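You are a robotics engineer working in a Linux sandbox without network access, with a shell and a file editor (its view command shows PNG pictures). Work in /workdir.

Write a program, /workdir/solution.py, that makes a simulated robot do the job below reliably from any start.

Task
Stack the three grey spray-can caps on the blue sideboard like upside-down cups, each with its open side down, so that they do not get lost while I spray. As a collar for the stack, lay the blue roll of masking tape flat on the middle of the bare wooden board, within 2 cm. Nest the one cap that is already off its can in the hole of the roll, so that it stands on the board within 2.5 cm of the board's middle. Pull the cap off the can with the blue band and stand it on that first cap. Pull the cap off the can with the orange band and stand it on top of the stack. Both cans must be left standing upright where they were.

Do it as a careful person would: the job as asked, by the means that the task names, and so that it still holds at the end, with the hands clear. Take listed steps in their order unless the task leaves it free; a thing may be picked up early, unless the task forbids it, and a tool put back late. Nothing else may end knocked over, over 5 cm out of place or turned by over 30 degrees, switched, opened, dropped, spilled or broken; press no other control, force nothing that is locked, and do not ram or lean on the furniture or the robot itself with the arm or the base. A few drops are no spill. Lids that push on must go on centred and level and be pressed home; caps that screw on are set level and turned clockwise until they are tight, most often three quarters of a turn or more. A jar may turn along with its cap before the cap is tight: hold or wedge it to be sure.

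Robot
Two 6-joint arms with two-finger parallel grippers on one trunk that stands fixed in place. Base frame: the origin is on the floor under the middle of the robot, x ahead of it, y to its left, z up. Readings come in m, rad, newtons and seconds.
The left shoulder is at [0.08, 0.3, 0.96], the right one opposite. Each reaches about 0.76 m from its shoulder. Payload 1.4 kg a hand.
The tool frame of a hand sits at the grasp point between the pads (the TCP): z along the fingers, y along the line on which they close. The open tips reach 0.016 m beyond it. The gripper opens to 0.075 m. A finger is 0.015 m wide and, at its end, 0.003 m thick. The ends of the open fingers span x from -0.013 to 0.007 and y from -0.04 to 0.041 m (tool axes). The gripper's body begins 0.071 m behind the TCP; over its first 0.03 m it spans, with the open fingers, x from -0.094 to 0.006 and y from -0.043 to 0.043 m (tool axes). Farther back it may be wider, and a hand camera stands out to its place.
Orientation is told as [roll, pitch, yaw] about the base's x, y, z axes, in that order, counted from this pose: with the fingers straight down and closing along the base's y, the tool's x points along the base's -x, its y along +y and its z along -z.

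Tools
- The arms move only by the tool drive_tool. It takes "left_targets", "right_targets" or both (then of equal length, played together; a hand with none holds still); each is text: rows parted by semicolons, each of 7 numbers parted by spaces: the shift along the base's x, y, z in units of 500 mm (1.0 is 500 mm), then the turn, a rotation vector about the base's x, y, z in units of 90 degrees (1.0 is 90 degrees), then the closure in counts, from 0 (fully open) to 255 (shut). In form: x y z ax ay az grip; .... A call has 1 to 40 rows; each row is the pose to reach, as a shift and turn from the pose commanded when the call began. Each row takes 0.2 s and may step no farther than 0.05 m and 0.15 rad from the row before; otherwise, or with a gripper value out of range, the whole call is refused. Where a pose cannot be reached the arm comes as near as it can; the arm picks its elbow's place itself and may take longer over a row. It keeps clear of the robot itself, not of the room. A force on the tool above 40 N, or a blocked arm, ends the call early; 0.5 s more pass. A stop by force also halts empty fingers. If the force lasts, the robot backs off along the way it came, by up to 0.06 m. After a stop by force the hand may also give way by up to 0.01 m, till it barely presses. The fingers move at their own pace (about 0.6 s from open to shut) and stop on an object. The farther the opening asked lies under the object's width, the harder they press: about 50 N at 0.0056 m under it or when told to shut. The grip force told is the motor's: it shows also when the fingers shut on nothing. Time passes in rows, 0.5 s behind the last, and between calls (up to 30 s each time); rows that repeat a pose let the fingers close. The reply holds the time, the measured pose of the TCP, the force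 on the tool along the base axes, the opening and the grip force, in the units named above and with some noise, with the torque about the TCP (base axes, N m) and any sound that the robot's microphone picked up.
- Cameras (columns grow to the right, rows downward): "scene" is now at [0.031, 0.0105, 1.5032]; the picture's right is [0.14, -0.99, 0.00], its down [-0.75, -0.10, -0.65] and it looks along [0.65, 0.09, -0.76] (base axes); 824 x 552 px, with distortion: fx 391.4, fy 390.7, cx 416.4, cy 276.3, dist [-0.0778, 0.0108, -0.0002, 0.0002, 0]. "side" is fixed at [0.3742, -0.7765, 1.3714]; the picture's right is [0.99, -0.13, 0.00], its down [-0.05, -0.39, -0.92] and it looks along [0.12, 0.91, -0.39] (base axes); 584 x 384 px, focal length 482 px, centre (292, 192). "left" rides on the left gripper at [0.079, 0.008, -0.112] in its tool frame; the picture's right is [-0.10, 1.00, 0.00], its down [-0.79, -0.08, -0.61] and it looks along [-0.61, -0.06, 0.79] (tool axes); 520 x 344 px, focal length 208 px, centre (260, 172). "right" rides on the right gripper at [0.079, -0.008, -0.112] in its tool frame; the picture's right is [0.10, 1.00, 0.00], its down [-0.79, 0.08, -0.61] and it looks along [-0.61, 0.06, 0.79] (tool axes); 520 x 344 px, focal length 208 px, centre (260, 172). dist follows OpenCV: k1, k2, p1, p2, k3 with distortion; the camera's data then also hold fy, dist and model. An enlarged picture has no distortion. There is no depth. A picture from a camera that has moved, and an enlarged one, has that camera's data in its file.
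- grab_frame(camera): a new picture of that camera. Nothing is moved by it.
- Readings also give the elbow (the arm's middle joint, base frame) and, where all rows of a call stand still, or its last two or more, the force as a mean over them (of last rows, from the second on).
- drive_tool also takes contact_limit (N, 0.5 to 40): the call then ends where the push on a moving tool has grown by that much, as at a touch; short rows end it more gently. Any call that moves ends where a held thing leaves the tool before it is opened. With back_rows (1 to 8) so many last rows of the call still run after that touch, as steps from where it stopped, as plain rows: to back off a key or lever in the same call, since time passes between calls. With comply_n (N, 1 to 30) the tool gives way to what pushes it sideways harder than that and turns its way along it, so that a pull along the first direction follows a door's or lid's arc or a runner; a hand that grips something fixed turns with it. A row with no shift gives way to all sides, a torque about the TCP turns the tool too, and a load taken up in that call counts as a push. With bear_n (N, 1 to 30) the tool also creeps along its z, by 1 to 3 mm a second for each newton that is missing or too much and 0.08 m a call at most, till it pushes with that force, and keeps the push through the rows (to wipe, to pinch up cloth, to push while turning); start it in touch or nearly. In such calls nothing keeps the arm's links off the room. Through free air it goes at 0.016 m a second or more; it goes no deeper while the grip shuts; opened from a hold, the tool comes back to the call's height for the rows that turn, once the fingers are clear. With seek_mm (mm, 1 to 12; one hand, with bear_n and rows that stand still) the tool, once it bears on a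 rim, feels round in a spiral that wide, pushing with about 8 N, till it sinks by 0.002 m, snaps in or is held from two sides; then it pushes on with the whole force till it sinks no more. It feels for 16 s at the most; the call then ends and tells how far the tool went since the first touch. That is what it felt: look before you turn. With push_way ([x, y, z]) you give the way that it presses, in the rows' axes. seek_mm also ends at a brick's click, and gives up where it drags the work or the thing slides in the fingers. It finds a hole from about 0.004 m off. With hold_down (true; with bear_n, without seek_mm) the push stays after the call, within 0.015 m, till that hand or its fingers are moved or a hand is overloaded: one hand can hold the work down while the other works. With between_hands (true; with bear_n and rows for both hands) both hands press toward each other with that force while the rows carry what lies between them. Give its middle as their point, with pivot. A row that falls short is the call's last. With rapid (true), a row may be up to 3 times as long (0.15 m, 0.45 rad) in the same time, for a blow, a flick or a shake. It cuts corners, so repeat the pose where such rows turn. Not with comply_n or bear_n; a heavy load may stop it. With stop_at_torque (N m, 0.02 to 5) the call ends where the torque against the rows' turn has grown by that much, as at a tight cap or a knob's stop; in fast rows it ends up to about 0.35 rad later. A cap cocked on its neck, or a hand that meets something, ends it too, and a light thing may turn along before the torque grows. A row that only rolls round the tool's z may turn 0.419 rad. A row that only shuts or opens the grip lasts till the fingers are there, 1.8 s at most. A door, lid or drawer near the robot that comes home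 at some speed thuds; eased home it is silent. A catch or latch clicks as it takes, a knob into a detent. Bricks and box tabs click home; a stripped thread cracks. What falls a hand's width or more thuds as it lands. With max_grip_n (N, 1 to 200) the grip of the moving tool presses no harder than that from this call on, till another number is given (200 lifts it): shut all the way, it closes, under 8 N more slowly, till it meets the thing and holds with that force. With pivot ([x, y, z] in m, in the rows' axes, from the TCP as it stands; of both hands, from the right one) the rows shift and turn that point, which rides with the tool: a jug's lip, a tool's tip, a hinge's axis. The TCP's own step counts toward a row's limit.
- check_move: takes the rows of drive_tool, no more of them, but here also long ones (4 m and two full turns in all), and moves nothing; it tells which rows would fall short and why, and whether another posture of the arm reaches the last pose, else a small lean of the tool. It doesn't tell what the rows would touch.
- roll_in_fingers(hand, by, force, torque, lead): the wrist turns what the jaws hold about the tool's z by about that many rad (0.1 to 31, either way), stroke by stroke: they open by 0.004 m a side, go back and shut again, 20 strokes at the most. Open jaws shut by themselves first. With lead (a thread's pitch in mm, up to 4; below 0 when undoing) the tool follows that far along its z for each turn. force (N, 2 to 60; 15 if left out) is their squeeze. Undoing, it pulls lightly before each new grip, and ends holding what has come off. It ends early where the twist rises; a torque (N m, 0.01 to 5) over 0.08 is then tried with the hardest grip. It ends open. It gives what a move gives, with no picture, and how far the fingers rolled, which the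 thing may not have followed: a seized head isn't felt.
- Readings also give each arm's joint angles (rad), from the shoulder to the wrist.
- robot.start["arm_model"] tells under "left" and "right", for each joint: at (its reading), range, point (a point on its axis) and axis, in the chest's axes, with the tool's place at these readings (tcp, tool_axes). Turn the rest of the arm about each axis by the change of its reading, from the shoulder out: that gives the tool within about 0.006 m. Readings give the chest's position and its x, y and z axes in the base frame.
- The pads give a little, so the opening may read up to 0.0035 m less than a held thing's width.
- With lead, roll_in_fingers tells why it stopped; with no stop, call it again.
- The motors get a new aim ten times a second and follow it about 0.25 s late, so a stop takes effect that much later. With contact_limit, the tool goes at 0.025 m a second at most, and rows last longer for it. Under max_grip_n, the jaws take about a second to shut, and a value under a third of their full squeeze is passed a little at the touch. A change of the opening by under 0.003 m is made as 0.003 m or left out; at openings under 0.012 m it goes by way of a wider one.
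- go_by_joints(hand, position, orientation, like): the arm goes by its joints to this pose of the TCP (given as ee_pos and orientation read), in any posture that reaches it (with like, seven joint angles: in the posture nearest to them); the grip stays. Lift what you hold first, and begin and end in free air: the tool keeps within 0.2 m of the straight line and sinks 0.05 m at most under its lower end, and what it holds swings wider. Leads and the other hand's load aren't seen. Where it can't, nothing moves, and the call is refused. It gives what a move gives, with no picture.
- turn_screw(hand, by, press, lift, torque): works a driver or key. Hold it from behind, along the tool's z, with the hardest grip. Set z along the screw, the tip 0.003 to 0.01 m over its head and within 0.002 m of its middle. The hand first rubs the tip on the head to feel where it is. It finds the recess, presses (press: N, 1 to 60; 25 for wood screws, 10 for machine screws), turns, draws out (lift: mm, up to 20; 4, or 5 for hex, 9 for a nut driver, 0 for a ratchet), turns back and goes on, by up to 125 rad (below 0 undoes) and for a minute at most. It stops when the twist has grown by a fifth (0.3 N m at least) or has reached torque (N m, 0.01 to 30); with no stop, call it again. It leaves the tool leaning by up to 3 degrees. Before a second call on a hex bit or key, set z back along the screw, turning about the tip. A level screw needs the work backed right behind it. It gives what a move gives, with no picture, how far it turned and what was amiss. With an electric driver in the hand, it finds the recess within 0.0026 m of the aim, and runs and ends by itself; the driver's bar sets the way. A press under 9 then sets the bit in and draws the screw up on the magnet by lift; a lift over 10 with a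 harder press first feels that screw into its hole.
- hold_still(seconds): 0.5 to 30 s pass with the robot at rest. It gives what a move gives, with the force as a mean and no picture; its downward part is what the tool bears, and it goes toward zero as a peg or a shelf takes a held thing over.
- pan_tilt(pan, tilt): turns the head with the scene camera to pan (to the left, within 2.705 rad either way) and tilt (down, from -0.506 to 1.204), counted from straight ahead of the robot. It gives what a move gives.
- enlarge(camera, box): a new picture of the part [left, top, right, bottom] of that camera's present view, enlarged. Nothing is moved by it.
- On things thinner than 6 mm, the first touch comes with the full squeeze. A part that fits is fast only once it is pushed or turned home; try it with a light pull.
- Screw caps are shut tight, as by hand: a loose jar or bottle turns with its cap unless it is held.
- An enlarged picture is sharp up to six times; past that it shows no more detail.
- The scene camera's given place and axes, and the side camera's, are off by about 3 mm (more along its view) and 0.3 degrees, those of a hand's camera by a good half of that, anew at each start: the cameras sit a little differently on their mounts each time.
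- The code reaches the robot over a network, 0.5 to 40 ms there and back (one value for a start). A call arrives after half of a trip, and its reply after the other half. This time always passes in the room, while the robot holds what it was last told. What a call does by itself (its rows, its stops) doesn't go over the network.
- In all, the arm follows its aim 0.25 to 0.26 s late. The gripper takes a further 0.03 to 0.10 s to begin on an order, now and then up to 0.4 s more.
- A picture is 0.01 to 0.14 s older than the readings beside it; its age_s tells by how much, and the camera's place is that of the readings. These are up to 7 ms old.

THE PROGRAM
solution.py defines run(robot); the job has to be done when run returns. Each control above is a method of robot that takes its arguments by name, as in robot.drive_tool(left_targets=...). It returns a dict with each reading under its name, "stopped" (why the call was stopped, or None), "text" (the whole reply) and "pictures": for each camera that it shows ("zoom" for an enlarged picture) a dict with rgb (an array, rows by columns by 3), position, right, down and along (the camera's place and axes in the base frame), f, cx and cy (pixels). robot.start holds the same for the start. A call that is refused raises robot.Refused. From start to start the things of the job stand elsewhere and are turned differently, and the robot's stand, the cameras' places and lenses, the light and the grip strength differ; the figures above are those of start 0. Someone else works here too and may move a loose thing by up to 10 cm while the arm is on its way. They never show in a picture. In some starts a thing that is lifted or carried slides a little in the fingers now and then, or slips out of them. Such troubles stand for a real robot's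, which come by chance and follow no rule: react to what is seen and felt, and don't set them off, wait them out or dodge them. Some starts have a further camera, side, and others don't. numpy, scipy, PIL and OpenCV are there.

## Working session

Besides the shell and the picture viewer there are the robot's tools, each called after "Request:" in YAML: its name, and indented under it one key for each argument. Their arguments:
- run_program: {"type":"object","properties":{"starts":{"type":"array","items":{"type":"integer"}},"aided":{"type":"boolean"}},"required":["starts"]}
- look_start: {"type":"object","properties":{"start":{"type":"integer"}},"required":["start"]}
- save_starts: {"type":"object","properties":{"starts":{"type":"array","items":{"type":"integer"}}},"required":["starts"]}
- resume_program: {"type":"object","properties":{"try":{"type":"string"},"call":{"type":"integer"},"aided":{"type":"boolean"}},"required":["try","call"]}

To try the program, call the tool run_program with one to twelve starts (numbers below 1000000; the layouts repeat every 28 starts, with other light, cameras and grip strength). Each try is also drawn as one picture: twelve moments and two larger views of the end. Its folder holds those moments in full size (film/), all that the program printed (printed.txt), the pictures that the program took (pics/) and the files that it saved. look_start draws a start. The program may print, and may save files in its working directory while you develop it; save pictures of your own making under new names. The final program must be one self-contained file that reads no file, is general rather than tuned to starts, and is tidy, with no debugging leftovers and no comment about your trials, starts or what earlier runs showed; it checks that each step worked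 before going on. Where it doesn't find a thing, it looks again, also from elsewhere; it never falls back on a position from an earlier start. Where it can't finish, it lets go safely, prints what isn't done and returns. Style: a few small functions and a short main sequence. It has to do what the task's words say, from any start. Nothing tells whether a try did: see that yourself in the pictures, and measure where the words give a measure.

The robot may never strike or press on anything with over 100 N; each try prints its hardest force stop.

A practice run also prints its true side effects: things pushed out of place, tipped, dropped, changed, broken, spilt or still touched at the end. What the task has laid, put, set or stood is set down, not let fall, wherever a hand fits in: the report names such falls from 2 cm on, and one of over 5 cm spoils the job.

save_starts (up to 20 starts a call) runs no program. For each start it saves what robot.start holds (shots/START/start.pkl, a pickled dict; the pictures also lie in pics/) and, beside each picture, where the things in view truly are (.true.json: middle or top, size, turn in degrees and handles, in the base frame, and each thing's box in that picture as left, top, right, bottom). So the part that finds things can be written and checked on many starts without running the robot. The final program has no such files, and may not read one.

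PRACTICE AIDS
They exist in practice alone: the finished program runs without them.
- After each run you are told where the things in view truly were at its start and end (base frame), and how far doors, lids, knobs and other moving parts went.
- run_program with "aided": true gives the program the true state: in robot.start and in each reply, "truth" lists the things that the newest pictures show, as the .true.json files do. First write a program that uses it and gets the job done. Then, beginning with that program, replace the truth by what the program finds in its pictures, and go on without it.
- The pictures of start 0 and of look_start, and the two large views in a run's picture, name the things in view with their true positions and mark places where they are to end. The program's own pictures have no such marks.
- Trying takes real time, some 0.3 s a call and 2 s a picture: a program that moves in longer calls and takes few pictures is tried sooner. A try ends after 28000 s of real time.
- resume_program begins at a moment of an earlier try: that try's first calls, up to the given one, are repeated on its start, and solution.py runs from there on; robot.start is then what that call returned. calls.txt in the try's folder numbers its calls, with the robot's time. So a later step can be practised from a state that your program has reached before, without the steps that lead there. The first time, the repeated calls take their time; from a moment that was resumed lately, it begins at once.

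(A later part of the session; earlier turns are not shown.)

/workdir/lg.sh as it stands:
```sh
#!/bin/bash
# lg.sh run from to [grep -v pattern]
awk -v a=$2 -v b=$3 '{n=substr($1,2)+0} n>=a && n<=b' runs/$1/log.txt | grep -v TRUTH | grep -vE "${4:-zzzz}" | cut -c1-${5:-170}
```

Request:
run_program:
  starts: [5,9,10,14,15,16]
  aided: true

```text
start 5: the program ran to its end; ended at 1105 s after 901 calls; force stops 0; side effects: none; picture: runs/029_start5/film.png
truly, at the start (base frame, m): masking tape middle [0.445, 0.148, 0.812], turned 115.0 degrees; bare sample board middle [0.731, -0.073, 0.809], turned 101.0 degrees; lid middle [0.503, -0.03, 0.826], turned 90.0 degrees; spray can middle [0.472, 0.29, 0.889], turned 139.0 degrees; lid middle [0.472, 0.29, 0.973], turned 139.0 degrees; spray can middle [0.527, -0.163, 0.889], turned -160.0 degrees; lid middle [0.527, -0.163, 0.973], turned -160.0 degrees; hand vacuum middle [0.57, -0.521, 0.876], turned 100.0 degrees; dial middle [0.513, 0.45, 0.848], turned to 0.0 degrees (shut 0.0, open 355.0); top sideboard drawer middle [0.524, -0.15, 0.63], slid to 0.0 (shut 0.0, open 0.308); kitchen scale middle [0.703, 0.4, 0.809], turned 90.0 degrees
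truly, at the end (base frame, m): masking tape middle [0.736, -0.075, 0.83], turned 60.0 degrees; bare sample board middle [0.731, -0.073, 0.809], turned 101.0 degrees; lid middle [0.741, -0.074, 0.844], turned 77.0 degrees; spray can middle [0.477, 0.291, 0.889], turned 139.0 degrees; lid middle [0.514, 0.017, 0.833], turned 115.0 degrees; spray can middle [0.497, -0.257, 0.889], turned -169.0 degrees; lid middle [0.497, -0.257, 0.973], turned -169.0 degrees; hand vacuum power button middle [0.556, -0.442, 0.952], slid to -0.0 (shut 0.0, open 0.002); dial middle [0.513, 0.45, 0.848], turned to 0.0 degrees (shut 0.0, open 355.0); kitchen timer middle [0.513, 0.45, 0.817], turned 90.0 degrees; hand vacuum middle [0.57, -0.521, 0.876], turned 100.0 degrees
truly, parts that move: dial turns from 0 (shut) to 355 (open) degrees: 0 at the start, 0 to 0 on the way, 0 at the end; top sideboard drawer slides from 0 (shut) to 308 (open) mm: 0 at the start, 0 to 0 on the way, 0 at the end; hand vacuum power button slides from 0 (shut) to 2 (open) mm: -0 at the start, -0 to -0 on the way, -0 at the end; left sideboard door turns from 0 (shut) to 108 (open) degrees: 0 at the start, 0 to 0 on the way, 0 at the end; kitchen scale tare button slides from 0 (shut) to 2 (open) mm: -0 at the start, -0 to -0 on the way, -0 at the end
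#45 Setback: the left hand does not see the thing where it was.
#56 Setback: the left hand does not see the thing where it was.
#511 Setback: the right arm does not get there.
#577 Setback: the right hand does not see the thing where it was.
#625 Setback: the right arm is held up.
#658 Setback: the right hand does not see the thing where it was.
#715 Setback: the right hand does not see the thing where it was.
#784 Setback: the right hand does not see the thing where it was.
#835 Setback: the right arm is held up.
#878 Setback: the right hand does not see the thing where it was.
#901 Setback: not all caps were found.
#901 The job is not done: a loose cap is not stacked.

start 9: the program ran to its end; ended at 808 s after 742 calls; force stops 0; side effects: none; picture: runs/029_start9/film.png
truly, at the start (base frame, m): masking tape middle [0.445, 0.066, 0.812], turned 94.0 degrees; bare sample board middle [0.628, -0.057, 0.809], turned -16.0 degrees; lid middle [0.46, -0.085, 0.826], turned 90.0 degrees; spray can middle [0.533, 0.206, 0.889], turned -160.0 degrees; lid middle [0.533, 0.206, 0.973], turned -160.0 degrees; spray can middle [0.449, -0.229, 0.889], turned 121.0 degrees; lid middle [0.449, -0.229, 0.973], turned 121.0 degrees; dial middle [0.47, 0.395, 0.848], turned to 0.0 degrees (shut 0.0, open 355.0); kitchen timer middle [0.47, 0.395, 0.817], turned 90.0 degrees; kitchen scale middle [0.66, 0.345, 0.809], turned 90.0 degrees; hand vacuum power button middle [0.556, -0.442, 0.952], slid to -0.0 (shut 0.0, open 0.002); hand vacuum middle [0.57, -0.521, 0.876], turned 100.0 degrees; top sideboard drawer middle [0.524, -0.15, 0.63], slid to 0.0 (shut 0.0, open 0.308)
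truly, at the end (base frame, m): masking tape middle [0.632, -0.054, 0.83], turned 108.0 degrees; bare sample board middle [0.628, -0.057, 0.809], turned -16.0 degrees; lid middle [0.636, -0.054, 0.844], turned 85.0 degrees; spray can middle [0.537, 0.205, 0.889], turned -159.0 degrees; lid middle [0.632, -0.055, 0.895], turned 64.0 degrees; spray can middle [0.454, -0.229, 0.889], turned 144.0 degrees; lid middle [0.631, -0.055, 0.947], turned -157.0 degrees; dial middle [0.47, 0.395, 0.848], turned to 0.0 degrees (shut 0.0, open 355.0); hand vacuum power button middle [0.556, -0.442, 0.952], slid to -0.0 (shut 0.0, open 0.002); kitchen timer middle [0.47, 0.395, 0.817], turned 90.0 degrees; hand vacuum middle [0.57, -0.521, 0.876], turned 100.0 degrees
truly, parts that move: dial turns from 0 (shut) to 355 (open) degrees: 0 at the start, 0 to 0 on the way, 0 at the end; hand vacuum power button slides from 0 (shut) to 2 (open) mm: -0 at the start, -0 to -0 on the way, -0 at the end; top sideboard drawer slides from 0 (shut) to 308 (open) mm: 0 at the start, 0 to 0 on the way, 0 at the end; kitchen scale tare button slides from 0 (shut) to 2 (open) mm: -0 at the start, -0 to -0 on the way, -0 at the end; left sideboard door turns from 0 (shut) to 108 (open) degrees: 0 at the start, 0 to 0 on the way, 0 at the end
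#205 Setback: the left arm is held up.
#207 STOP stopped in row 1 (left hand): the arm was blocked; the commanded pose is now the measured one
#207 Setback: stopped in row 1 (left hand): the arm was blocked; the commanded pose is now the measured one.
#403 Setback: the right arm did not get there.
#549 Setback: the left arm does not get there.
#654 Setback: the right arm does not get there.
#742 The caps are stacked in the roll and both cans are in their places.

start 10: the program ran to its end; ended at 869 s after 692 calls; force stops 0; side effects: none; picture: runs/029_start10/film.png
truly, at the start (base frame, m): masking tape middle [0.475, 0.014, 0.812], turned -90.0 degrees; bare sample board middle [0.699, -0.035, 0.809], turned 73.0 degrees; lid middle [0.46, -0.093, 0.826], turned 90.0 degrees; spray can middle [0.417, 0.182, 0.889], turned 137.0 degrees; lid middle [0.417, 0.182, 0.973], turned 137.0 degrees; spray can middle [0.412, -0.185, 0.889], turned 65.0 degrees; lid middle [0.412, -0.185, 0.973], turned 65.0 degrees; dial middle [0.47, 0.387, 0.848], turned to 0.0 degrees (shut 0.0, open 355.0); kitchen timer middle [0.47, 0.387, 0.817], turned 90.0 degrees; kitchen scale middle [0.66, 0.337, 0.809], turned 90.0 degrees; top sideboard drawer middle [0.524, -0.25, 0.63], slid to 0.0 (shut 0.0, open 0.308); hand vacuum middle [0.57, -0.621, 0.876], turned 100.0 degrees; kitchen scale tare button middle [0.746, 0.392, 0.819], slid to -0.0 (shut 0.0, open 0.002)
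truly, at the end (base frame, m): masking tape middle [0.695, -0.028, 0.83], turned -80.0 degrees; bare sample board middle [0.699, -0.035, 0.809], turned 73.0 degrees; lid middle [0.692, -0.026, 0.844], turned 89.0 degrees; spray can middle [0.423, 0.181, 0.889], turned 139.0 degrees; lid middle [0.504, -0.079, 0.826], turned 174.0 degrees; spray can middle [0.442, -0.313, 0.889], turned 59.0 degrees; lid middle [0.412, 0.008, 0.826], turned 165.0 degrees; dial middle [0.47, 0.387, 0.848], turned to 0.0 degrees (shut 0.0, open 355.0); hand vacuum power button middle [0.556, -0.542, 0.952], slid to -0.0 (shut 0.0, open 0.002); kitchen timer middle [0.47, 0.387, 0.817], turned 90.0 degrees; hand vacuum middle [0.57, -0.621, 0.876], turned 100.0 degrees
truly, parts that move: dial turns from 0 (shut) to 355 (open) degrees: 0 at the start, 0 to 0 on the way, 0 at the end; top sideboard drawer slides from 0 (shut) to 308 (open) mm: 0 at the start, 0 to 0 on the way, 0 at the end; kitchen scale tare button slides from 0 (shut) to 2 (open) mm: -0 at the start, -0 to -0 on the way, -0 at the end; hand vacuum power button slides from 0 (shut) to 2 (open) mm: -0 at the start, -0 to -0 on the way, -0 at the end; left sideboard door turns from 0 (shut) to 108 (open) degrees: 0 at the start, 0 to 0 on the way, 0 at the end
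#662 Setback: the right arm does not get there.
#684 Setback: the right arm did not get there.
#685 Setback: the right arm did not get there.
#686 Setback: the right arm did not get there.
#687 Setback: the right arm did not get there.
#688 Setback: the right arm did not get there.
#689 Setback: the right arm did not get there.
#690 Setback: the right arm did not get there.
#691 Setback: the right arm did not get there.
#692 The job is not done: a loose cap is not stacked.

start 14: the program ran to its end; ended at 1359 s after 1220 calls; force stops 1, the hardest at 48 N; side effects: none; picture: runs/029_start14/film.png
truly, at the start (base frame, m): masking tape middle [0.45, 0.189, 0.812], turned -93.0 degrees; bare sample board middle [0.646, 0.048, 0.809], turned -88.0 degrees; lid middle [0.46, 0.046, 0.826], turned 90.0 degrees; spray can middle [0.511, 0.325, 0.889], turned -45.0 degrees; lid middle [0.511, 0.325, 0.973], turned -45.0 degrees; spray can middle [0.498, -0.071, 0.889], turned 170.0 degrees; lid middle [0.498, -0.071, 0.973], turned 170.0 degrees; hand vacuum power button middle [0.556, -0.392, 0.952], slid to -0.0 (shut 0.0, open 0.002); hand vacuum middle [0.57, -0.471, 0.876], turned 100.0 degrees; dial middle [0.47, 0.526, 0.848], turned to 0.0 degrees (shut 0.0, open 355.0); kitchen timer middle [0.47, 0.526, 0.817], turned 90.0 degrees; top sideboard drawer middle [0.524, -0.1, 0.63], slid to 0.0 (shut 0.0, open 0.308); kitchen scale middle [0.66, 0.476, 0.809], turned 90.0 degrees
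truly, at the end (base frame, m): masking tape middle [0.652, 0.042, 0.83], turned -107.0 degrees; bare sample board middle [0.646, 0.048, 0.809], turned -88.0 degrees; lid middle [0.649, 0.046, 0.844], turned 95.0 degrees; spray can middle [0.497, 0.315, 0.889], turned 100.0 degrees; lid middle [0.648, 0.047, 0.895], turned -32.0 degrees; spray can middle [0.486, -0.083, 0.889], turned 169.0 degrees; lid middle [0.651, 0.051, 0.947], turned -58.0 degrees; hand vacuum power button middle [0.556, -0.392, 0.952], slid to -0.0 (shut 0.0, open 0.002); dial middle [0.47, 0.526, 0.848], turned to 0.0 degrees (shut 0.0, open 355.0); kitchen timer middle [0.47, 0.526, 0.817], turned 90.0 degrees; hand vacuum middle [0.57, -0.471, 0.876], turned 100.0 degrees; kitchen scale middle [0.66, 0.476, 0.809], turned 90.0 degrees
truly, parts that move: hand vacuum power button slides from 0 (shut) to 2 (open) mm: -0 at the start, -0 to -0 on the way, -0 at the end; dial turns from 0 (shut) to 355 (open) degrees: 0 at the start, 0 to 0 on the way, 0 at the end; top sideboard drawer slides from 0 (shut) to 308 (open) mm: 0 at the start, 0 to 0 on the way, 0 at the end; kitchen scale tare button slides from 0 (shut) to 2 (open) mm: -0 at the start, -0 to -0 on the way, -0 at the end
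#265 STOP stopped in row 1 (right hand): the arm was blocked; the commanded pose is now the measured one
#266 Setback: the cap does not come off.
#370 STOP stopped in row 1 (right hand): the arm was blocked; the commanded pose is now the measured one
#371 Setback: the cap does not come off.
#470 STOP stopped in row 1 (right hand): the arm was blocked; the commanded pose is now the measured one
#471 Setback: the cap does not come off.
#579 STOP stopped in row 1 (right hand): the arm was blocked; the commanded pose is now the measured one
#580 Setback: the cap does not come off.
#703 STOP stopped in row 1 (right hand): the arm was blocked; the commanded pose is now the measured one
#704 Setback: the cap does not come off.
#808 STOP stopped in row 1 (right hand): the arm was blocked; the commanded pose is now the measured one
#809 Setback: the cap does not come off.
#922 STOP stopped in row 3 (left hand): the force on the tool passed its limit at 48 N (the readings are from after the 
#1220 The caps are stacked in the roll and both cans are in their places.

start 15: the program ran to its end; ended at 1048 s after 855 calls; force stops 0; side effects: spray paint/cap is still touched; picture: runs/029_start15/film.png
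truly, at the start (base frame, m): masking tape middle [0.48, 0.057, 0.812], turned 62.0 degrees; bare sample board middle [0.687, 0.102, 0.809], turned -92.0 degrees; lid middle [0.46, -0.065, 0.826], turned 90.0 degrees; spray can middle [0.481, 0.187, 0.889], turned 16.0 degrees; lid middle [0.481, 0.187, 0.973], turned 16.0 degrees; spray can middle [0.607, -0.122, 0.889], turned 89.0 degrees; lid middle [0.607, -0.122, 0.973], turned 89.0 degrees; dial middle [0.47, 0.415, 0.848], turned to 0.0 degrees (shut 0.0, open 355.0); kitchen timer middle [0.47, 0.415, 0.817], turned 90.0 degrees; hand vacuum power button middle [0.556, -0.442, 0.952], slid to -0.0 (shut 0.0, open 0.002); hand vacuum middle [0.57, -0.521, 0.876], turned 100.0 degrees; kitchen scale middle [0.66, 0.365, 0.809], turned 90.0 degrees; top sideboard drawer middle [0.524, -0.15, 0.63], slid to 0.0 (shut 0.0, open 0.308)
truly, at the end (base frame, m): masking tape middle [0.692, 0.101, 0.83], turned 91.0 degrees; bare sample board middle [0.687, 0.102, 0.809], turned -93.0 degrees; lid middle [0.694, 0.101, 0.844], turned 131.0 degrees; spray can middle [0.475, 0.19, 0.889], turned 21.0 degrees; lid middle [0.695, 0.101, 0.895], turned -53.0 degrees; spray can middle [0.613, -0.121, 0.889], turned 88.0 degrees; lid middle [0.648, 0.101, 1.054], turned -161.0 degrees; hand vacuum power button middle [0.556, -0.442, 0.952], slid to -0.0 (shut 0.0, open 0.002); hand vacuum middle [0.57, -0.521, 0.876], turned 100.0 degrees; kitchen scale middle [0.66, 0.365, 0.809], turned 90.0 degrees
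truly, parts that move: dial turns from 0 (shut) to 355 (open) degrees: 0 at the start, 0 to 0 on the way, 0 at the end; hand vacuum power button slides from 0 (shut) to 2 (open) mm: -0 at the start, -0 to -0 on the way, -0 at the end; top sideboard drawer slides from 0 (shut) to 308 (open) mm: 0 at the start, 0 to 0 on the way, 0 at the end; kitchen scale tare button slides from 0 (shut) to 2 (open) mm: -0 at the start, -0 to -0 on the way, -0 at the end
#309 Setback: the right arm is held up.
#354 STOP stopped in row 2 (right hand): the held thing left the tool; the commanded pose is now the measured one
#354 Setback: stopped in row 2 (right hand): the held thing left the tool; the commanded pose is now the measured o
#397 Setback: the left hand does not see what it holds.
#490 Setback: the right hand does not see the thing where it was.
#684 Setback: the left arm does not get there.
#770 Setback: the left arm does not get there.
#843 Setback: the left arm is held up.
#845 Setback: the left arm did not get there.
#847 Setback: the left arm did not get there.
#849 Setback: the left arm did not get there.
#851 Setback: the left arm did not get there.
#853 Setback: the left arm did not get there.
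#855 The job is not done: a loose cap is not stacked.

start 16: the program ran to its end; ended at 657 s after 572 calls; force stops 0; side effects: none; picture: runs/029_start16/film.png
truly, at the start (base frame, m): masking tape middle [0.371, 0.1, 0.812], turned 90.0 degrees; bare sample board middle [0.639, -0.023, 0.809], turned -85.0 degrees; lid middle [0.361, -0.03, 0.826], turned 90.0 degrees; spray can middle [0.389, 0.296, 0.889], turned 156.0 degrees; lid middle [0.389, 0.296, 0.973], turned 156.0 degrees; spray can middle [0.387, -0.172, 0.889], turned -43.0 degrees; lid middle [0.387, -0.172, 0.973], turned -43.0 degrees; dial middle [0.371, 0.45, 0.848], turned to 0.0 degrees (shut 0.0, open 355.0); kitchen timer middle [0.371, 0.45, 0.817], turned 90.0 degrees; kitchen scale middle [0.561, 0.4, 0.809], turned 90.0 degrees; hand vacuum middle [0.52, -0.521, 0.876], turned 100.0 degrees; kitchen scale tare button middle [0.647, 0.455, 0.819], slid to -0.0 (shut 0.0, open 0.002); top sideboard drawer middle [0.474, -0.15, 0.63], slid to 0.0 (shut 0.0, open 0.308)
truly, at the end (base frame, m): masking tape middle [0.644, -0.021, 0.83], turned 66.0 degrees; bare sample board middle [0.639, -0.023, 0.809], turned -85.0 degrees; lid middle [0.644, -0.019, 0.844], turned 109.0 degrees; spray can middle [0.394, 0.294, 0.889], turned 157.0 degrees; lid middle [0.644, -0.02, 0.895], turned -37.0 degrees; spray can middle [0.394, -0.171, 0.889], turned -43.0 degrees; lid middle [0.648, -0.022, 0.947], turned 51.0 degrees; dial middle [0.371, 0.45, 0.848], turned to 0.0 degrees (shut 0.0, open 355.0); hand vacuum power button middle [0.506, -0.442, 0.952], slid to -0.0 (shut 0.0, open 0.002); kitchen timer middle [0.371, 0.45, 0.817], turned 90.0 degrees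; hand vacuum middle [0.52, -0.521, 0.876], turned 100.0 degrees; kitchen scale middle [0.561, 0.4, 0.809], turned 90.0 degrees; kitchen scale tare button middle [0.647, 0.455, 0.819], slid to -0.0 (shut 0.0, open 0.002)
truly, parts that move: dial turns from 0 (shut) to 355 (open) degrees: 0 at the start, 0 to 0 on the way, 0 at the end; kitchen scale tare button slides from 0 (shut) to 2 (open) mm: -0 at the start, -0 to -0 on the way, -0 at the end; top sideboard drawer slides from 0 (shut) to 308 (open) mm: 0 at the start, 0 to 0 on the way, 0 at the end; hand vacuum power button slides from 0 (shut) to 2 (open) mm: -0 at the start, -0 to -0 on the way, -0 at the end; left sideboard door turns from 0 (shut) to 108 (open) degrees: 0 at the start, 0 to 0 on the way, 0 at the end
#148 Setback: the left hand does not see the thing where it was.
#484 Setback: not all caps were found.
#495 Setback: not all caps were found.
#506 Setback: not all caps were found.
#517 Setback: not all caps were found.
#528 Setback: not all caps were found.
#539 Setback: not all caps were found.
#550 Setback: not all caps were found.
#561 Setback: not all caps were found.
#572 Setback: not all caps were found.
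#572 The job is not done: the can with the orange band still has its cap.
```

```bash
cd /workdir && echo == 16 && ./lg.sh 029_start16 465 496 "settle|route|    d " 200 | tail -50; grep -h "  down" runs/029_start*/log.txt | cut -c1-120 | head -70
```

```text
== 16
#466 575s     T ('lid', [0.647, -0.021, 0.955], 1)
#467 576s     T ('lid', [0.647, -0.021, 0.952], 1)
#468 577s     T ('lid', [0.648, -0.022, 0.952], 1)
#469 578s     T ('lid', [0.649, -0.022, 0.953], 1)
#470 578s     T ('lid', [0.648, -0.022, 0.947], 1)
#470 578s   down l calls 6 miss [0.4 0.1 0.2] lead [ 0. -1. -5.] F [-4.7, 2.0, -0.1]
#470 578s > let_go left
#471 579s     T ('lid', [0.648, -0.022, 0.947], 0)
#471 579s   grip l (0.075,) -> 0.075 0.2
#472 582s > park left
#473 588s > park right
#476 590s   fit BOARD scene [ 0.6405 -0.0156  0.793 ] d [ 6.1 -0.2 -7. ] tilt 0.0 q 0.69
#476 590s   fit BOARD scene [ 0.6405 -0.0156  0.793 ] d [ 6.1 -0.2 -7. ] tilt 0.0 q 0.69
#476 590s   fit BOARD scene [ 0.6405 -0.0156  0.7931] d [ 6.1 -0.2 -6.9] tilt 0.0 q 0.69
#476 590s   fit BOARD scene [ 0.6406 -0.0096  0.7999] d [ 6.2  5.8 -0.1] tilt 0.0 q 0.25
#476 590s   fit BOARD scene [ 0.6588 -0.0182  0.8004] d [24.4 -2.8  0.4] tilt 0.0 q 0.29
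#477 590s   fit TAPE scene [ 0.6429 -0.0134  0.8136] d [ 7.9  1.6 -4.4] tilt 0.0 q 0.92
#478 590s   fit CAP scene [ 0.6427 -0.0136  0.9192] d [ 3.9 -0.3 -1.2] tilt 0.0 q 0.53
#478 590s   fit CAP scene [ 0.6391 -0.0134  0.8687] d [ 0.3 -0.1 -0.5] tilt 0.0 q 0.51
#478 590s   fit CAP scene [ 0.6315 -0.0108  0.818 ] d [-7.3  2.5 -0. ] tilt 0.0 q 0.32
#479 590s   fit CAN_BODY scene [ 0.4029 -0.1673  0.7997] d [ 7.9 -7.3 -0.3] tilt 0.0 q 0.85
#479 590s   fit CAP scene [ 0.3933 -0.1627  0.9472] d [-9.4  4.5 -0.2] tilt 0.0 q 0.27
#480 590s   fit CAN_BODY scene [0.4001 0.3045 0.8001] d [10.1  4.5  0.1] tilt 0.0 q 0.94
#480 590s   fit CAP scene [0.3906 0.2959 0.9472] d [-9.6 -8.6 -0.2] tilt 0.0 q 0.28
#481 590s   fit CAP scene [ 0.557  -0.5415  0.7997] d [ 7.   8.5 -0.3] tilt 0.0 q 0.22
#482 590s   fit CAP scene [ 0.7655 -0.0228  0.8   ] d [-4.5 -7.8 -0. ] tilt 0.0 q 0.32
#483 590s   fit CAP scene [ 0.523  -0.52    0.7999] d [-7.  -5.  -0.1] tilt 0.0 q 0.17
#484 590s   fit CAP scene [ 0.7839 -0.0118  0.7997] d [-26.1  -1.8  -0.3] tilt 0.0 q 0.30
#484 590s SURVEY board [ 0.6344 -0.0154] tape [ 0.6388 -0.0133  0.818 ] stack [] loose [] {'orange': (array([ 0.4027, -0.1672]), False), 'blue': (array([0.4002, 0.3046]), False)}
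#484 590s Setback: not all caps were found.
#484 590s > park left
#484 590s > park right
#487 597s   fit BOARD scene [ 0.6411 -0.0149  0.7924] d [ 6.7  0.5 -7.6] tilt 0.0 q 0.82
#488 597s   fit TAPE scene [ 0.6436 -0.0127  0.8127] d [ 8.6 -2.7 -5.3] tilt 0.0 q 0.78
#489 597s   fit CAP scene [ 0.6435 -0.0127  0.9188] d [ 4.6 -0.2 -1.6] tilt 0.0 q 0.55
#489 597s   fit CAP scene [ 0.6393 -0.0126  0.8687] d [ 0.4 -0.1 -0.5] tilt 0.0 q 0.52
#489 597s   fit CAP scene [ 0.6317 -0.0098  0.818 ] d [-7.2  2.7  0. ] tilt 0.0 q 0.33
#490 597s   fit CAN_BODY scene [ 0.4028 -0.1672  0.8   ] d [ 7.8 -7.2 -0. ] tilt 0.0 q 0.87
#490 597s   fit CAP scene [ 0.3936 -0.1622  0.9471] d [-9.2  5.  -0.3] tilt 0.0 q 0.26
#491 597s   fit CAN_BODY scene [0.3999 0.3047 0.7997] d [ 9.9  4.7 -0.3] tilt 0.0 q 0.92
#491 597s   fit CAP scene [0.3904 0.297  0.9471] d [-9.3 -7.6 -0.3] tilt 0.0 q 0.26
#492 597s   fit CAP scene [ 0.5538 -0.5634  0.8005] d [  3.8 -13.4   0.5] tilt 0.0 q 0.22
#493 597s   fit CAP scene [ 0.7638 -0.0256  0.8   ] d [-6.2 -0.6 -0. ] tilt 0.0 q 0.33
#494 597s   fit CAP scene [ 0.5241 -0.5224  0.7998] d [-5.9 -7.4 -0.2] tilt 0.0 q 0.19
#495 597s   fit CAP scene [ 0.7812 -0.0152  0.7997] d [-28.8  14.8  -0.3] tilt 0.0 q 0.31
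#495 597s SURVEY board [ 0.6345 -0.0145] tape [ 0.6389 -0.0125  0.818 ] stack [] loose [] {'orange': (array([ 0.4028, -0.1672]), False), 'blue': (array([0.3997, 0.3046]), False)}
#495 597s Setback: not all caps were found.
#495 597s > park left
#495 597s > park right
#113 162s   down l calls 31 miss [ 0.6 -1.2  4.5] lead [ 0. -0. -3.] F [-1.2, 2.4, -0.6]
#165 225s   down r calls 14 miss [2.  1.1 1.3] lead [ 1.  3. -1.] F [-11.7, -5.2, 0.2]
#236 292s   down r calls 14 miss [-0.5 -0.3  1.6] lead [ 0.  0. -8.] F [-7.3, -2.4, 1.2]
#282 354s   down l calls 17 miss [ 0.9 -1.   3.2] lead [ 2. -0. -1.] F [-1.4, 1.9, 3.2]
#346 420s   down l calls 21 miss [ 1.  -1.3  0.6] lead [ 3.  2. -2.] F [-2.4, 0.5, 1.2]
#367 457s   down r calls 16 miss [3.2 2.5 1.3] lead [-4. -2. -5.] F [-1.6, 0.0, -2.6]
#440 524s   down r calls 8 miss [ 0.  -0.3  1.9] lead [-0.  2. -5.] F [-2.8, -1.8, 1.3]
#500 600s   down r calls 24 miss [1.3 0.9 4.5] lead [2. 2. 0.] F [-4.6, -1.2, 0.8]
#566 670s   down r calls 22 miss [ 1.3 -0.9  0.9] lead [ 1.  0. -1.] F [-2.2, 0.6, 1.9]
#587 712s   down l calls 16 miss [ 2.4 -1.7  0.4] lead [-4.  1. -4.] F [0.2, -0.7, -1.9]
#681 824s   down r calls 15 miss [ 3.4  3.6 -3.1] lead [-25. -29.  -3.] F [1.1, 0.8, 9.1]
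#74 112s   down l calls 10 miss [ 3.3 -1.6  2.1] lead [-1. -1. -3.] F [-4.6, 2.2, -0.1]
#136 174s   down l calls 12 miss [-0.7  0.3  1.2] lead [ 0.  1. -7.] F [2.1, -1.0, 1.4]
#219 261s   down l calls 22 miss [ 0.9 -1.   0.3] lead [ 1. -1. -1.] F [-0.3, 0.5, 1.6]
#271 309s   down l calls 3 miss [-2.5  1.1 -1. ] lead [ 2.  1. -3.] F [0.2, 1.5, 2.3]
#331 378s   down l calls 23 miss [ 0.7 -0.8 -0.7] lead [-0. -0. -2.] F [-3.9, -0.4, 2.7]
#376 421s   down l calls 3 miss [-2.6  1.9 -1.7] lead [ 1.  0. -4.] F [-1.0, 1.4, 2.3]
#434 497s   down l calls 22 miss [-0.3 -1.  -1. ] lead [-0. -2. -0.] F [-2.7, -0.3, 3.1]
#476 538s   down l calls 3 miss [-2.2  2.  -1.4] lead [ 2. -0. -3.] F [0.4, 1.7, 3.3]
#526 603s   down l calls 22 miss [ 0.1 -0.9  0.1] lead [ 0. -0. -1.] F [-2.6, 0.4, 3.6]
#585 656s   down l calls 3 miss [-2.5  1.4 -0.5] lead [ 1.  1. -3.] F [0.6, 0.0, 1.8]
#647 732s   down l calls 23 miss [ 0.8 -0.5 -0.6] lead [-2. -1. -1.] F [-1.9, -0.5, 2.9]
#709 788s   down l calls 3 miss [-2.6  1.7 -1.8] lead [-1. -0. -3.] F [-2.2, 0.4, 1.2]
#765 861s   down l calls 23 miss [-0.  -1.   0.2] lead [-1. -0. -1.] F [-1.5, 0.4, 2.9]
#814 908s   down l calls 3 miss [-1.8  1.5 -1.3] lead [-0.  0. -3.] F [0.8, -0.5, 1.7]
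#871 987s   down l calls 23 miss [ 0.3 -0.9 -0.9] lead [-1.  0. -3.] F [-1.5, -0.6, 1.7]
#960 1075s   down l calls 28 miss [ 2.4  0.  -5.5] lead [-12.  -7.  -2.] F [-0.6, 0.3, 2.5]
#985 1109s   down r calls 20 miss [ 1.5  3.7 -0.3] lead [ -3.  -3. -17.] F [-0.1, 0.0, 2.1]
#1047 1170s   down l calls 7 miss [-0.3  0.1  1.9] lead [-14.  -5.  -5.] F [2.3, -1.2, 0.3]
#1119 1251s   down r calls 24 miss [ 0.3  0.6 -0.2] lead [ 4.  2. -1.] F [-2.3, -0.9, 0.8]
#1174 1310s   down r calls 18 miss [ 1.2 -0.2  0.4] lead [ 2.  4. -2.] F [-1.4, -0.6, -0.3]
#1210 1343s   down l calls 6 miss [ 0.2 -0.3  0.3] lead [-14.  -4. -11.] F [0.1, -0.1, 2.0]
#75 118s   down l calls 7 miss [ 3.1 -0.6  1.4] lead [ 1.  2. -1.] F [6.8, -2.9, 0.6]
#135 179s   down l calls 12 miss [0.3 0.2 0.2] lead [ 1. -0.  6.] F [9.2, -3.5, -0.2]
#191 250s   down l calls 20 miss [ 0.4 -0.6  0.9] lead [ 3. -2. -0.] F [-2.1, 2.2, 1.2]
#250 310s   down l calls 20 miss [ 1.9 -0.1 -1.2] lead [ 0. -2. -0.] F [-0.6, 0.1, -0.7]
#271 342s   down r calls 16 miss [1.6 1.5 1.8] lead [-3. -2. -5.] F [-1.7, -1.2, -0.8]
#407 497s   down l calls 10 miss [-1.3  0.4 58.9] lead [-3. -1. -3.] F [2.2, -1.3, -1.9]
#469 558s   down l calls 8 miss [-1.   0.4 -0.2] lead [ 0.  0. -6.] F [2.1, 0.2, 1.8]
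#560 674s   down r calls 27 miss [0.3 1.3 1.6] lead [ 3. -0. -3.] F [-1.7, -0.4, 1.6]
#622 738s   down r calls 19 miss [1.7 0.1 0.6] lead [-1.  2. -0.] F [1.3, 1.3, 0.6]
#703 820s   down l calls 16 miss [ 2.  -1.6  1.4] lead [-6.  2. -7.] F [-0.4, 1.1, 0.3]
#797 920s   down l calls 24 miss [ 2.5 -1.2  2.4] lead [ -7.   1. -30.] F [0.2, -0.7, 1.4]
#77 122s   down r calls 10 miss [3.2 1.4 1.2] lead [ 1. -2. -4.] F [-5.9, -3.6, 0.0]
#131 180s   down l calls 13 miss [-0.4  0.  -0.1] lead [-1. -0. -9.] F [1.2, -0.1, 1.7]
#213 297s   down l calls 21 miss [ 1.  -0.8  4.3] lead [ 1.  1. -2.] F [-1.4, -0.5, 1.2]
#298 383s   down l calls 22 miss [ 2.  -0.1 -0.3] lead [ 1. -1. -1.] F [-0.5, 0.5, 2.2]
#320 409s   down r calls 6 miss [ 0.1 -0.3  0.6] lead [-1.  1. -9.] F [1.5, 0.5, 1.5]
#375 482s   down r calls 17 miss [1.5 1.4 2.4] lead [-0. -0. -2.] F [-0.9, -0.8, 1.6]
#442 548s   down r calls 21 miss [2.1 0.6 0.2] lead [ 0. -1. -1.] F [-0.9, -0.1, 2.9]
#470 578s   down l calls 6 miss [0.4 0.1 0.2] lead [ 0. -1. -5.] F [-4.7, 2.0, -0.1]
#142 195s   down l calls 34 miss [ 0.1 -0.4  4.8] lead [ 2.  4. -1.] F [2.4, -6.0, -0.9]
#187 249s   down r calls 10 miss [3.8 0.2 1.1] lead [ 1. -2. -2.] F [-7.3, -1.2, -0.4]
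#272 323s   down r calls 15 miss [-1.  -0.4  1.9] lead [ 1. -1. -4.] F [-2.2, -1.1, -0.1]
#332 394s   down l calls 23 miss [ 1.1 -1.1  4.3] lead [ 2. -0. -1.] F [-3.2, 1.4, 0.2]
#403 471s   down l calls 21 miss [ 1.4 -0.1  0.8] lead [ 1. -2. -2.] F [-0.3, 0.8, 1.5]
#425 505s   down r calls 17 miss [ 2.5  2.1 -2.5] lead [-3. -2. -5.] F [-0.1, 0.0, -1.8]
#539 622s   down r calls 24 miss [ 2.5  2.7 -1. ] lead [ -6.  -3. -32.] F [-1.7, -1.3, 0.4]
#605 703s   down r calls 25 miss [ 0.6 -0.4  0.5] lead [ -6.  -1. -31.] F [2.2, 1.5, 2.5]
#685 816s   down r calls 24 miss [ 2.1  1.  -0.3] lead [ -6.  -3. -30.] F [-0.4, -0.1, -1.1]
#743 894s   down r calls 25 miss [2.2 2.3 0.1] lead [ -6.  -3. -31.] F [2.6, 0.8, -2.6]
#812 979s   down r calls 25 miss [ 1.3  2.3 -1.1] lead [ -5.  -2. -30.] F [-1.3, -0.5, -0.6]
#887 1087s   down r calls 6 miss [ 0.3 -0.  51. ] lead [ -5.   1. -26.] F [0.4, 0.8, 0.7]
#88 122s   down r calls 9 miss [4.4 1.6 0.7] lead [-2.  1. -2.] F [-5.2, -1.9, 1.2]
#151 183s   down r calls 12 miss [-0.4  0.1  0.4] lead [ 1. -3. -8.] F [0.1, 0.3, 2.9]
#215 250s   down l calls 8 miss [-1.2 -1.8 50.3] lead [-3.  2. -3.] F [4.6, 0.4, 0.3]
#275 317s   down l calls 25 miss [ 1.1 -1.   2.3] lead [ 1.  0. -2.] F [-0.7, 0.2, 1.4]
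#341 385s   down l calls 20 miss [ 1.  -0.2  2. ] lead [ 2. -4. -1.] F [-2.7, 1.3, 3.6]
#365 411s   down r calls 7 miss [-0.6  0.2  0.6] lead [ 0. -0. -8.] F [1.3, -0.5, 1.3]
#409 468s   down r calls 6 miss [-6.3  0.3 64.9] lead [ -7.   1. -10.] F [3.8, 0.6, 0.6]
```

```bash
cd /workdir && echo == 10 && ./lg.sh 029_start10 560 686 "fit.*scene|    d " 170 | tail -75
```

```text
== 10
#637 767s     T ('lid', [0.712, -0.026, 0.971], 1)
#638 768s     T ('lid', [0.71, -0.027, 0.961], 1)
#639 769s SHORT right hand out of reach, approached as far as the arm can: row 1 (row 1: the arm is stretched; short by 0.004 m and 0.0 rad)
#640 769s     T ('lid', [0.714, -0.025, 0.962], 0)
#641 770s     T ('lid', [0.712, -0.026, 0.947], 2)
#642 771s     T ('lid', [0.71, -0.027, 0.947], 2)
#642 771s SHORT right hand out of reach, approached as far as the arm can: row 2 (row 2: the arm is stretched; short by 0.007 m and 0.0 rad)
#643 772s     T ('lid', [0.709, -0.027, 0.949], 2)
#643 772s SHORT right hand out of reach, approached as far as the arm can: row 1 (row 1: the arm is stretched; short by 0.005 m and 0.0 rad)
#644 773s SHORT right hand out of reach, approached as far as the arm can: row 1 (row 1: the arm is stretched; short by 0.005 m and 0.0 rad)
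#645 773s     T ('lid', [0.709, -0.028, 0.954], 2)
#645 773s SHORT right hand out of reach, approached as far as the arm can: row 1 (row 1: the arm is stretched; short by 0.005 m and 0.0 rad)
#646 775s     T ('lid', [0.706, -0.029, 0.844], 1) ('lid', [0.709, -0.029, 0.895], 1)
#647 776s     T ('lid', [0.707, -0.031, 0.895], 0) ('lid', [0.708, -0.027, 0.948], 2)
#647 776s SHORT right hand out of reach, approached as far as the arm can: row 2 (row 2: the arm is stretched; short by 0.012 m and 0.0 rad)
#648 776s     T ('lid', [0.704, -0.031, 0.844], 0) ('lid', [0.706, -0.031, 0.895], 0) ('lid', [0.707, -0.028, 0.951], 3)
#648 776s SHORT right hand out of reach, approached as far as the arm can: row 1 (row 1: the arm is stretched; short by 0.009 m and 0.0 rad)
#648 776s   settle r [ 0.714 -0.035  0.976] yt [22. 66.] calls 12 miss [-3.  -0.9  4.1] lead [ 2.  1. 17.] slack -2
#649 776s     T ('lid', [0.706, -0.028, 0.951], 3)
#649 776s   fit held hand [ 0.7125 -0.0348  0.9374] d [-0.  -0.2  0.9] tilt 0.4 q 0.92
#650 776s     T ('lid', [0.706, -0.029, 0.951], 3)
#650 776s   fit pile hand [ 0.7132 -0.0366  0.8693] d [-2.2 -2.8  0.1] tilt 1.0 q 0.72
#651 778s     T ('lid', [0.708, -0.027, 0.956], 3)
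#652 778s     T ('lid', [0.705, -0.03, 0.845], 2) ('lid', [0.709, -0.03, 0.896], 2) ('lid', [0.709, -0.027, 0.948], 2)
#652 778s SHORT right hand out of reach, approached as far as the arm can: row 1 (row 1: the arm is stretched; short by 0.01 m and 0.0 rad)
#653 779s     T ('lid', [0.703, -0.029, 0.947], 2)
#653 779s SHORT right hand out of reach, approached as far as the arm can: row 1 (row 1: the arm is stretched; short by 0.007 m and 0.0 rad)
#654 780s     T ('lid', [0.702, -0.03, 0.948], 2)
#654 780s SHORT right hand out of reach, approached as far as the arm can: row 1 (row 1: the arm is stretched; short by 0.01 m and 0.0 rad)
#655 781s     T ('lid', [0.702, -0.03, 0.949], 2)
#655 781s SHORT right hand out of reach, approached as far as the arm can: row 1 (row 1: the arm is stretched; short by 0.007 m and 0.0 rad)
#656 782s     T ('lid', [0.705, -0.029, 0.959], 1)
#656 782s SHORT right hand out of reach, approached as far as the arm can: row 1 (row 1: the arm is stretched; short by 0.006 m and 0.0 rad)
#657 782s     T ('lid', [0.707, -0.028, 0.951], 2)
#658 783s     T ('lid', [0.707, -0.028, 0.95], 2)
#658 783s SHORT right hand out of reach, approached as far as the arm can: row 1 (row 1: the arm is stretched; short by 0.01 m and 0.0 rad)
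#659 784s     T ('lid', [0.707, -0.031, 0.895], 1) ('lid', [0.708, -0.028, 0.947], 1)
#659 784s SHORT right hand out of reach, approached as far as the arm can: row 1 (row 1: the arm is stretched; short by 0.006 m and 0.0 rad)
#660 785s     T ('lid', [0.708, -0.029, 0.947], 1)
#660 785s SHORT right hand out of reach, approached as far as the arm can: row 1 (row 1: the arm is stretched; short by 0.01 m and 0.0 rad)
#661 785s     T ('lid', [0.707, -0.029, 0.947], 1)
#661 785s SHORT right hand out of reach, approached as far as the arm can: row 1 (row 1: the arm is stretched; short by 0.005 m and 0.0 rad)
#662 786s     T ('lid', [0.708, -0.031, 0.895], 1) ('lid', [0.71, -0.028, 0.947], 1)
#662 786s Setback: the right arm does not get there.
#662 786s > park left
#663 787s     T ('lid', [0.708, -0.03, 0.895], 1) ('lid', [0.711, -0.028, 0.947], 1)
#663 787s SHORT right hand out of reach, approached as far as the arm can: row 1 (row 1: the arm is stretched; short by 0.009 m and 0.0 rad)
#663 787s > put_aside right
#663 787s   route r [ 0.415 -0.001  0.878] [40. 65.] n 20 cost 23.2 23.2 0.0 cpu 2.5
#664 812s     T ('maskin', [0.695, -0.028, 0.83], 0) ('lid', [0.692, -0.026, 0.844], 0) ('lid', [0.504, -0.079, 0.826], 180) ('lid', [0.416, -0.006, 0.832], 12)
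#665 813s     T ('lid', [0.416, -0.001, 0.83], 7)
#666 813s   fit held hand [ 0.4236 -0.0004  0.8031] d [1.9 1.4 1.6] tilt 4.0 q 0.92
#667 814s     T ('lid', [0.416, 0.0, 0.828], 5)
#668 815s     T ('lid', [0.411, 0.005, 0.826], 0)
#669 816s     T ('lid', [0.411, 0.006, 0.826], 0)
#670 816s     T ('lid', [0.412, 0.007, 0.826], 0)
#671 817s     T ('lid', [0.413, 0.008, 0.826], 0)
#672 818s     T ('lid', [0.412, 0.008, 0.826], 0)
#681 824s   down r calls 15 miss [ 3.4  3.6 -3.1] lead [-25. -29.  -3.] F [1.1, 0.8, 9.1]
#681 824s > let_go right
#682 825s   grip r (0.075,) -> 0.0748 0.0
#683 828s > park right
#683 828s   route r [ 0.3  -0.42  1.08] [-27.  60.] n 29 cost 17.7 17.7 0.0 cpu 2.2
#684 837s Setback: the right arm did not get there.
#684 837s > park left
#684 837s > park right
#684 837s   route r [ 0.3  -0.42  1.08] [-27.  60.] n 4 cost 0.1 0.1 0.0 cpu 2.3
#685 841s Setback: the right arm did not get there.
#685 841s > park left
#685 841s > park right
#685 841s   route r [ 0.3  -0.42  1.08] [-27.  60.] n 4 cost 0.1 0.1 0.0 cpu 2.2
#686 845s Setback: the right arm did not get there.
#686 845s > park left
#686 845s > park right
#686 845s   route r [ 0.3  -0.42  1.08] [-27.  60.] n 4 cost 0.1 0.1 0.0 cpu 2.6
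```

```bash
cd /workdir && ./lg.sh 029_start14 243 267 "fit|  T " 170 | awk 'NR<8||NR>30'; echo; ./lg.sh 029_start14 912 935 "fit" 170
```

```text
#243 285s   settle r [0.454 0.115 0.983] yt [80. 54.] calls 2 miss [-0.5  1.  -0.1] lead [ 2.  1. -4.] slack 58
#245 287s   grip r (0, 200) -> 0.0653 58.5
#245 287s > pull_apart left right
#246 288s     d l [0.4518 0.1209 0.9123] yt [-80.6  81.9] lead [ 2. -1. -4.] [ 0.  -1.  -0.4] F [-6.2, -0.9, 2.7] 0.0649
#246 288s     d r [0.4545 0.1141 0.9843] yt [80.1 53.6] lead [1. 2. 0.] [ 0.2  0.2 -0.2] F [-1.5, -1.5, -0.6] 0.0653
#247 289s     d l [0.4518 0.121  0.9121] yt [-80.6  82.1] lead [ 2. -1. -7.] [ 0.2 -1.  -0.3] F [-2.2, 0.7, 5.4] 0.0649
#247 289s     d r [0.4551 0.1137 0.9841] yt [80.  53.1] lead [1. 2. 6.] [ 0.7  0.  -0.1] F [-10.5, -6.5, -4.2] 0.0653
#259 298s     d r [0.456  0.1125 0.9878] yt [79.5 52.2] lead [-6. 15. 62.] [ 8.8 -1.7  2.4] F [0.1, 1.0, -8.2] 0.0653
#260 298s     d l [0.4521 0.1201 0.9094] yt [-81.6  83.1] lead [  0.   7. -43.] [4.7 1.  4. ] F [-0.2, -0.4, 15.9] 0.0649
#260 298s     d r [0.4557 0.113  0.9876] yt [79.6 52. ] lead [-6. 16. 67.] [ 9.6 -1.9  2.6] F [-3.6, -1.2, -9.8] 0.0653
#261 299s     d l [0.4521 0.1197 0.9094] yt [-81.5  83.1] lead [  0.   8. -46.] [5.1 1.3 4.3] F [2.3, 1.3, 15.5] 0.0649
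#261 299s     d r [0.4554 0.1132 0.9878] yt [79.6 52. ] lead [-6. 16. 72.] [10.3 -2.1  2.8] F [-4.7, -2.0, -11.2] 0.0653
#262 300s     d l [0.452  0.1194 0.9092] yt [-81.6  83.1] lead [ -0.   9. -49.] [5.5 1.5 4.8] F [0.5, -1.4, 15.0] 0.0649
#262 300s     d r [0.4562 0.1125 0.9877] yt [79.5 52.1] lead [-7. 18. 77.] [10.9 -2.3  3.1] F [-12.5, -7.8, -15.7] 0.0653
#263 301s     d l [0.4519 0.1187 0.9087] yt [-81.7  83. ] lead [  0.  10. -51.] [5.7 1.8 5.2] F [-0.4, -2.6, 15.7] 0.0649
#263 301s     d r [0.456  0.1127 0.9879] yt [79.6 51.7] lead [-7. 19. 82.] [11.9 -2.6  3.2] F [-8.9, -7.0, -15.6] 0.0649
#264 302s     d l [0.4521 0.1197 0.9085] yt [-81.4  83.1] lead [ -0.  10. -54.] [6.2 2.1 5.3] F [0.5, 0.1, 18.0] 0.0649
#264 302s     d r [0.4565 0.1127 0.9887] yt [79.5 51.7] lead [-8. 20. 86.] [12.7 -2.8  3.6] F [-3.7, -3.3, -13.6] 0.0649
#265 303s STOP stopped in row 1 (right hand): the arm was blocked; the commanded pose is now the measured one
#265 303s     d l [0.4507 0.1191 0.9118] yt [-82.   83.6] lead [0. 0. 0.] [0. 0. 0.] F [0.1, 0.2, 0.1] 0.0649
#265 303s     d r [0.4555 0.1119 0.9843] yt [79.7 51. ] lead [0. 0. 0.] [0. 0. 0.] F [-0.6, 0.0, -0.1] 0.0649
#266 304s     d l [0.4516 0.1194 0.9117] yt [-81.6  82.6] lead [ 2.  0. -0.] [ 0.6 -0.5  0.6] F [0.2, -0.6, 0.2] 0.0649
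#266 304s     d r [0.4548 0.1139 0.984 ] yt [79.8 53.5] lead [ 1.  2. -4.] [ 0.2 -0.4  0.1] F [8.6, 5.0, 3.8] 0.0653
#266 304s Setback: the cap does not come off.
#266 304s > let_go right
#267 304s   grip r (0.075,) -> 0.0751 0.1

#912 1024s     T ('lid', [0.45, 0.123, 0.974], 1)
#912 1024s     d l [0.4516 0.1181 0.9051] yt [-82.2  83.4] lead [  1.   8. -39.] [4.4 1.2 4.2] F [0.7, -0.6, 13.1] 0.0649
#912 1024s     d r [0.4542 0.1102 0.9876] yt [79.6 51.8] lead [-6. 10. 52.] [ 6.9 -1.8  1.7] F [-4.3, -3.0, -11.2] 0.0646
#913 1024s     d l [0.4514 0.1176 0.905 ] yt [-82.2  83.4] lead [  1.   9. -42.] [4.8 1.3 4.6] F [0.1, -1.3, 14.9] 0.0649
#913 1024s     d r [0.4538 0.1111 0.9885] yt [79.6 52. ] lead [-6. 11. 56.] [ 7.5 -2.   1.8] F [7.1, 5.4, -6.4] 0.0646
#914 1025s     d l [0.4513 0.1173 0.9049] yt [-82.2  83.4] lead [  1.  10. -45.] [5.2 1.5 4.9] F [2.3, -1.6, 13.4] 0.0649
#914 1025s     d r [0.4542 0.1101 0.9881] yt [79.6 51.8] lead [-6. 13. 62.] [ 8.2 -2.2  1.9] F [-4.8, -2.8, -13.1] 0.0646
#915 1026s     T ('spray ', [0.451, 0.122, 0.89], 1)
#915 1026s     d l [0.4514 0.1177 0.9047] yt [-82.1  83.5] lead [  1.  11. -48.] [5.7 1.6 5.3] F [1.6, 1.5, 18.2] 0.0649
#915 1026s     d r [0.4541 0.1101 0.989 ] yt [79.6 51.8] lead [-7. 14. 66.] [ 8.9 -2.4  2.1] F [7.9, 6.7, -5.7] 0.0646
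#916 1027s     d l [0.4514 0.1178 0.9045] yt [-82.1  83.4] lead [  1.  12. -50.] [6.  1.8 5.6] F [-0.5, -0.5, 18.0] 0.0649
#916 1027s     d r [0.4534 0.1106 0.9886] yt [79.7 51.7] lead [-7. 15. 71.] [ 9.8 -2.7  2.2] F [-8.7, -5.3, -14.1] 0.0646
#917 1028s     d l [0.4514 0.1177 0.9044] yt [-82.2  83.5] lead [  1.  12. -53.] [6.5 1.9 6. ] F [0.9, -0.5, 19.1] 0.0649
#917 1028s     d r [0.453  0.111  0.9896] yt [79.6 51.7] lead [-6. 16. 75.] [10.5 -2.9  2.3] F [8.3, 5.9, -7.7] 0.0646
#918 1028s     d l [0.4513 0.1173 0.9041] yt [-82.3  83.4] lead [  1.  14. -56.] [6.8 2.1 6.5] F [1.0, 0.1, 20.5] 0.0649
#918 1028s     d r [0.4535 0.1099 0.9891] yt [79.5 51.7] lead [-7. 18. 81.] [11.3 -3.2  2.6] F [-7.4, -4.4, -15.5] 0.0646
#919 1029s     d l [0.4513 0.1173 0.9039] yt [-82.1  83.4] lead [  2.  15. -59.] [7.2 2.2 6.8] F [1.8, -0.2, 20.5] 0.0649
#919 1029s     d r [0.4535 0.1101 0.9891] yt [79.4 51.6] lead [-7. 20. 86.] [12.1 -3.5  2.9] F [-12.5, -9.1, -16.6] 0.0646
#920 1030s     d l [0.4516 0.1177 0.9035] yt [-82.   83.4] lead [  1.  15. -62.] [7.6 2.4 7. ] F [-1.6, 0.1, 22.2] 0.0649
#920 1030s     d r [0.4527 0.111  0.9893] yt [79.4 51.6] lead [-6. 20. 91.] [12.9 -3.8  3.1] F [-11.7, -9.3, -20.6] 0.0646
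#921 1030s     d l [0.4513 0.1167 0.9035] yt [-82.   83.4] lead [  2.  17. -65.] [8.  2.5 7.3] F [-0.1, 0.3, 23.6] 0.0649
#921 1030s     d r [0.4541 0.1097 0.9896] yt [79.2 51.6] lead [-7. 22. 95.] [13.8 -4.3  3.5] F [-5.0, -3.5, -16.1] 0.0646
#922 1032s     T ('spray ', [0.436, 0.116, 0.891], 2) ('lid', [0.456, 0.148, 1.121], 16)
#922 1032s STOP stopped in row 3 (left hand): the force on the tool passed its limit at 48 N (the readings are from after the stop); the commanded pose is now the measure
#922 1032s SHORT right hand out of reach, approached as far as the arm can: row 3 (row 3: the arm is stretched; short by 0.041 m and 0.0 rad)
#922 1032s SOUND heard: pop
#922 1032s     d l [0.435  0.1084 0.9025] yt [-91.1  88.9] lead [0. 0. 0.] [0. 0. 0.] F [-1.2, -1.0, 3.1] 0.0646
#922 1032s     d r [0.4596 0.1323 1.1324] yt [80.3 65. ] lead [0. 0. 0.] [0. 0. 0.] F [-6.0, -5.0, -7.5] 0.0646
#923 1033s     T ('spray ', [0.452, 0.122, 0.892], 6) ('lid', [0.447, 0.137, 1.118], 12)
#923 1033s SHORT right hand out of reach, approached as far as the arm can: row 3 (row 3: the arm is stretched; short by 0.006 m and 0.087 rad)
#923 1033s     d l [0.4528 0.1144 0.9041] yt [-82.6  83.4] lead [0. 0. 0.] [0. 0. 0.] F [2.9, -0.8, -0.4] 0.0646
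#923 1033s     d r [0.4549 0.1244 1.1429] yt [80.2 62.8] lead [0. 0. 0.] [0. 0. 0.] F [-3.3, -3.1, -1.5] 0.0646
#924 1033s   route r [ 0.454 -0.012  1.06 ] [36. 54.] n 15 cost 29.4 29.4 0.0 cpu 1.6
#925 1038s     T ('spray ', [0.452, 0.122, 0.892], 7) ('lid', [0.457, -0.001, 1.055], 6)
#925 1038s > carry_can left blue
#926 1039s     T ('spray ', [0.453, 0.126, 0.893], 9) ('lid', [0.458, -0.001, 1.055], 6)
#927 1040s     T ('spray ', [0.456, 0.127, 0.904], 9)
#928 1041s     T ('spray ', [0.455, 0.123, 0.915], 6)
#928 1041s   settle l [0.453 0.114 0.926] yt [-83.  83.] calls 3 miss [ 1.7 -0.7  3.1] lead [-6. -8. 28.] slack 18
#929 1041s   route l [0.494 0.323 0.934] [33. 90.] n 26 cost 0.6 0.7 0.7 cpu 1.5
#930 1051s     T ('spray ', [0.488, 0.273, 0.952], 11) ('lid', [0.459, -0.001, 1.056], 6)
#931 1054s     T ('spray ', [0.499, 0.322, 0.92], 9)
#932 1054s     T ('spray ', [0.499, 0.322, 0.919], 9)
#932 1054s > stand_can left
#933 1056s     T ('spray ', [0.497, 0.324, 0.918], 5)
#934 1056s     T ('spray ', [0.495, 0.32, 0.915], 3)
#935 1057s     T ('spray ', [0.494, 0.319, 0.913], 2)
```

```bash
cd /workdir && ./lg.sh 028_start14 0 999 "fit" 170 | tail -22; grep -n "blocked" -r runs/029_start14/calls.txt | head -3; sed -n 262,267p runs/029_start14/calls.txt | cut -c1-400
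```

```text
262 299.9 s drive_tool
263 300.9 s drive_tool
264 301.6 s drive_tool
265 302.8 s drive_tool
266 303.6 s drive_tool
267 304.5 s drive_toolawk: fatal: cannot open file `runs/028_start14/log.txt' for reading: No such file or directory
```

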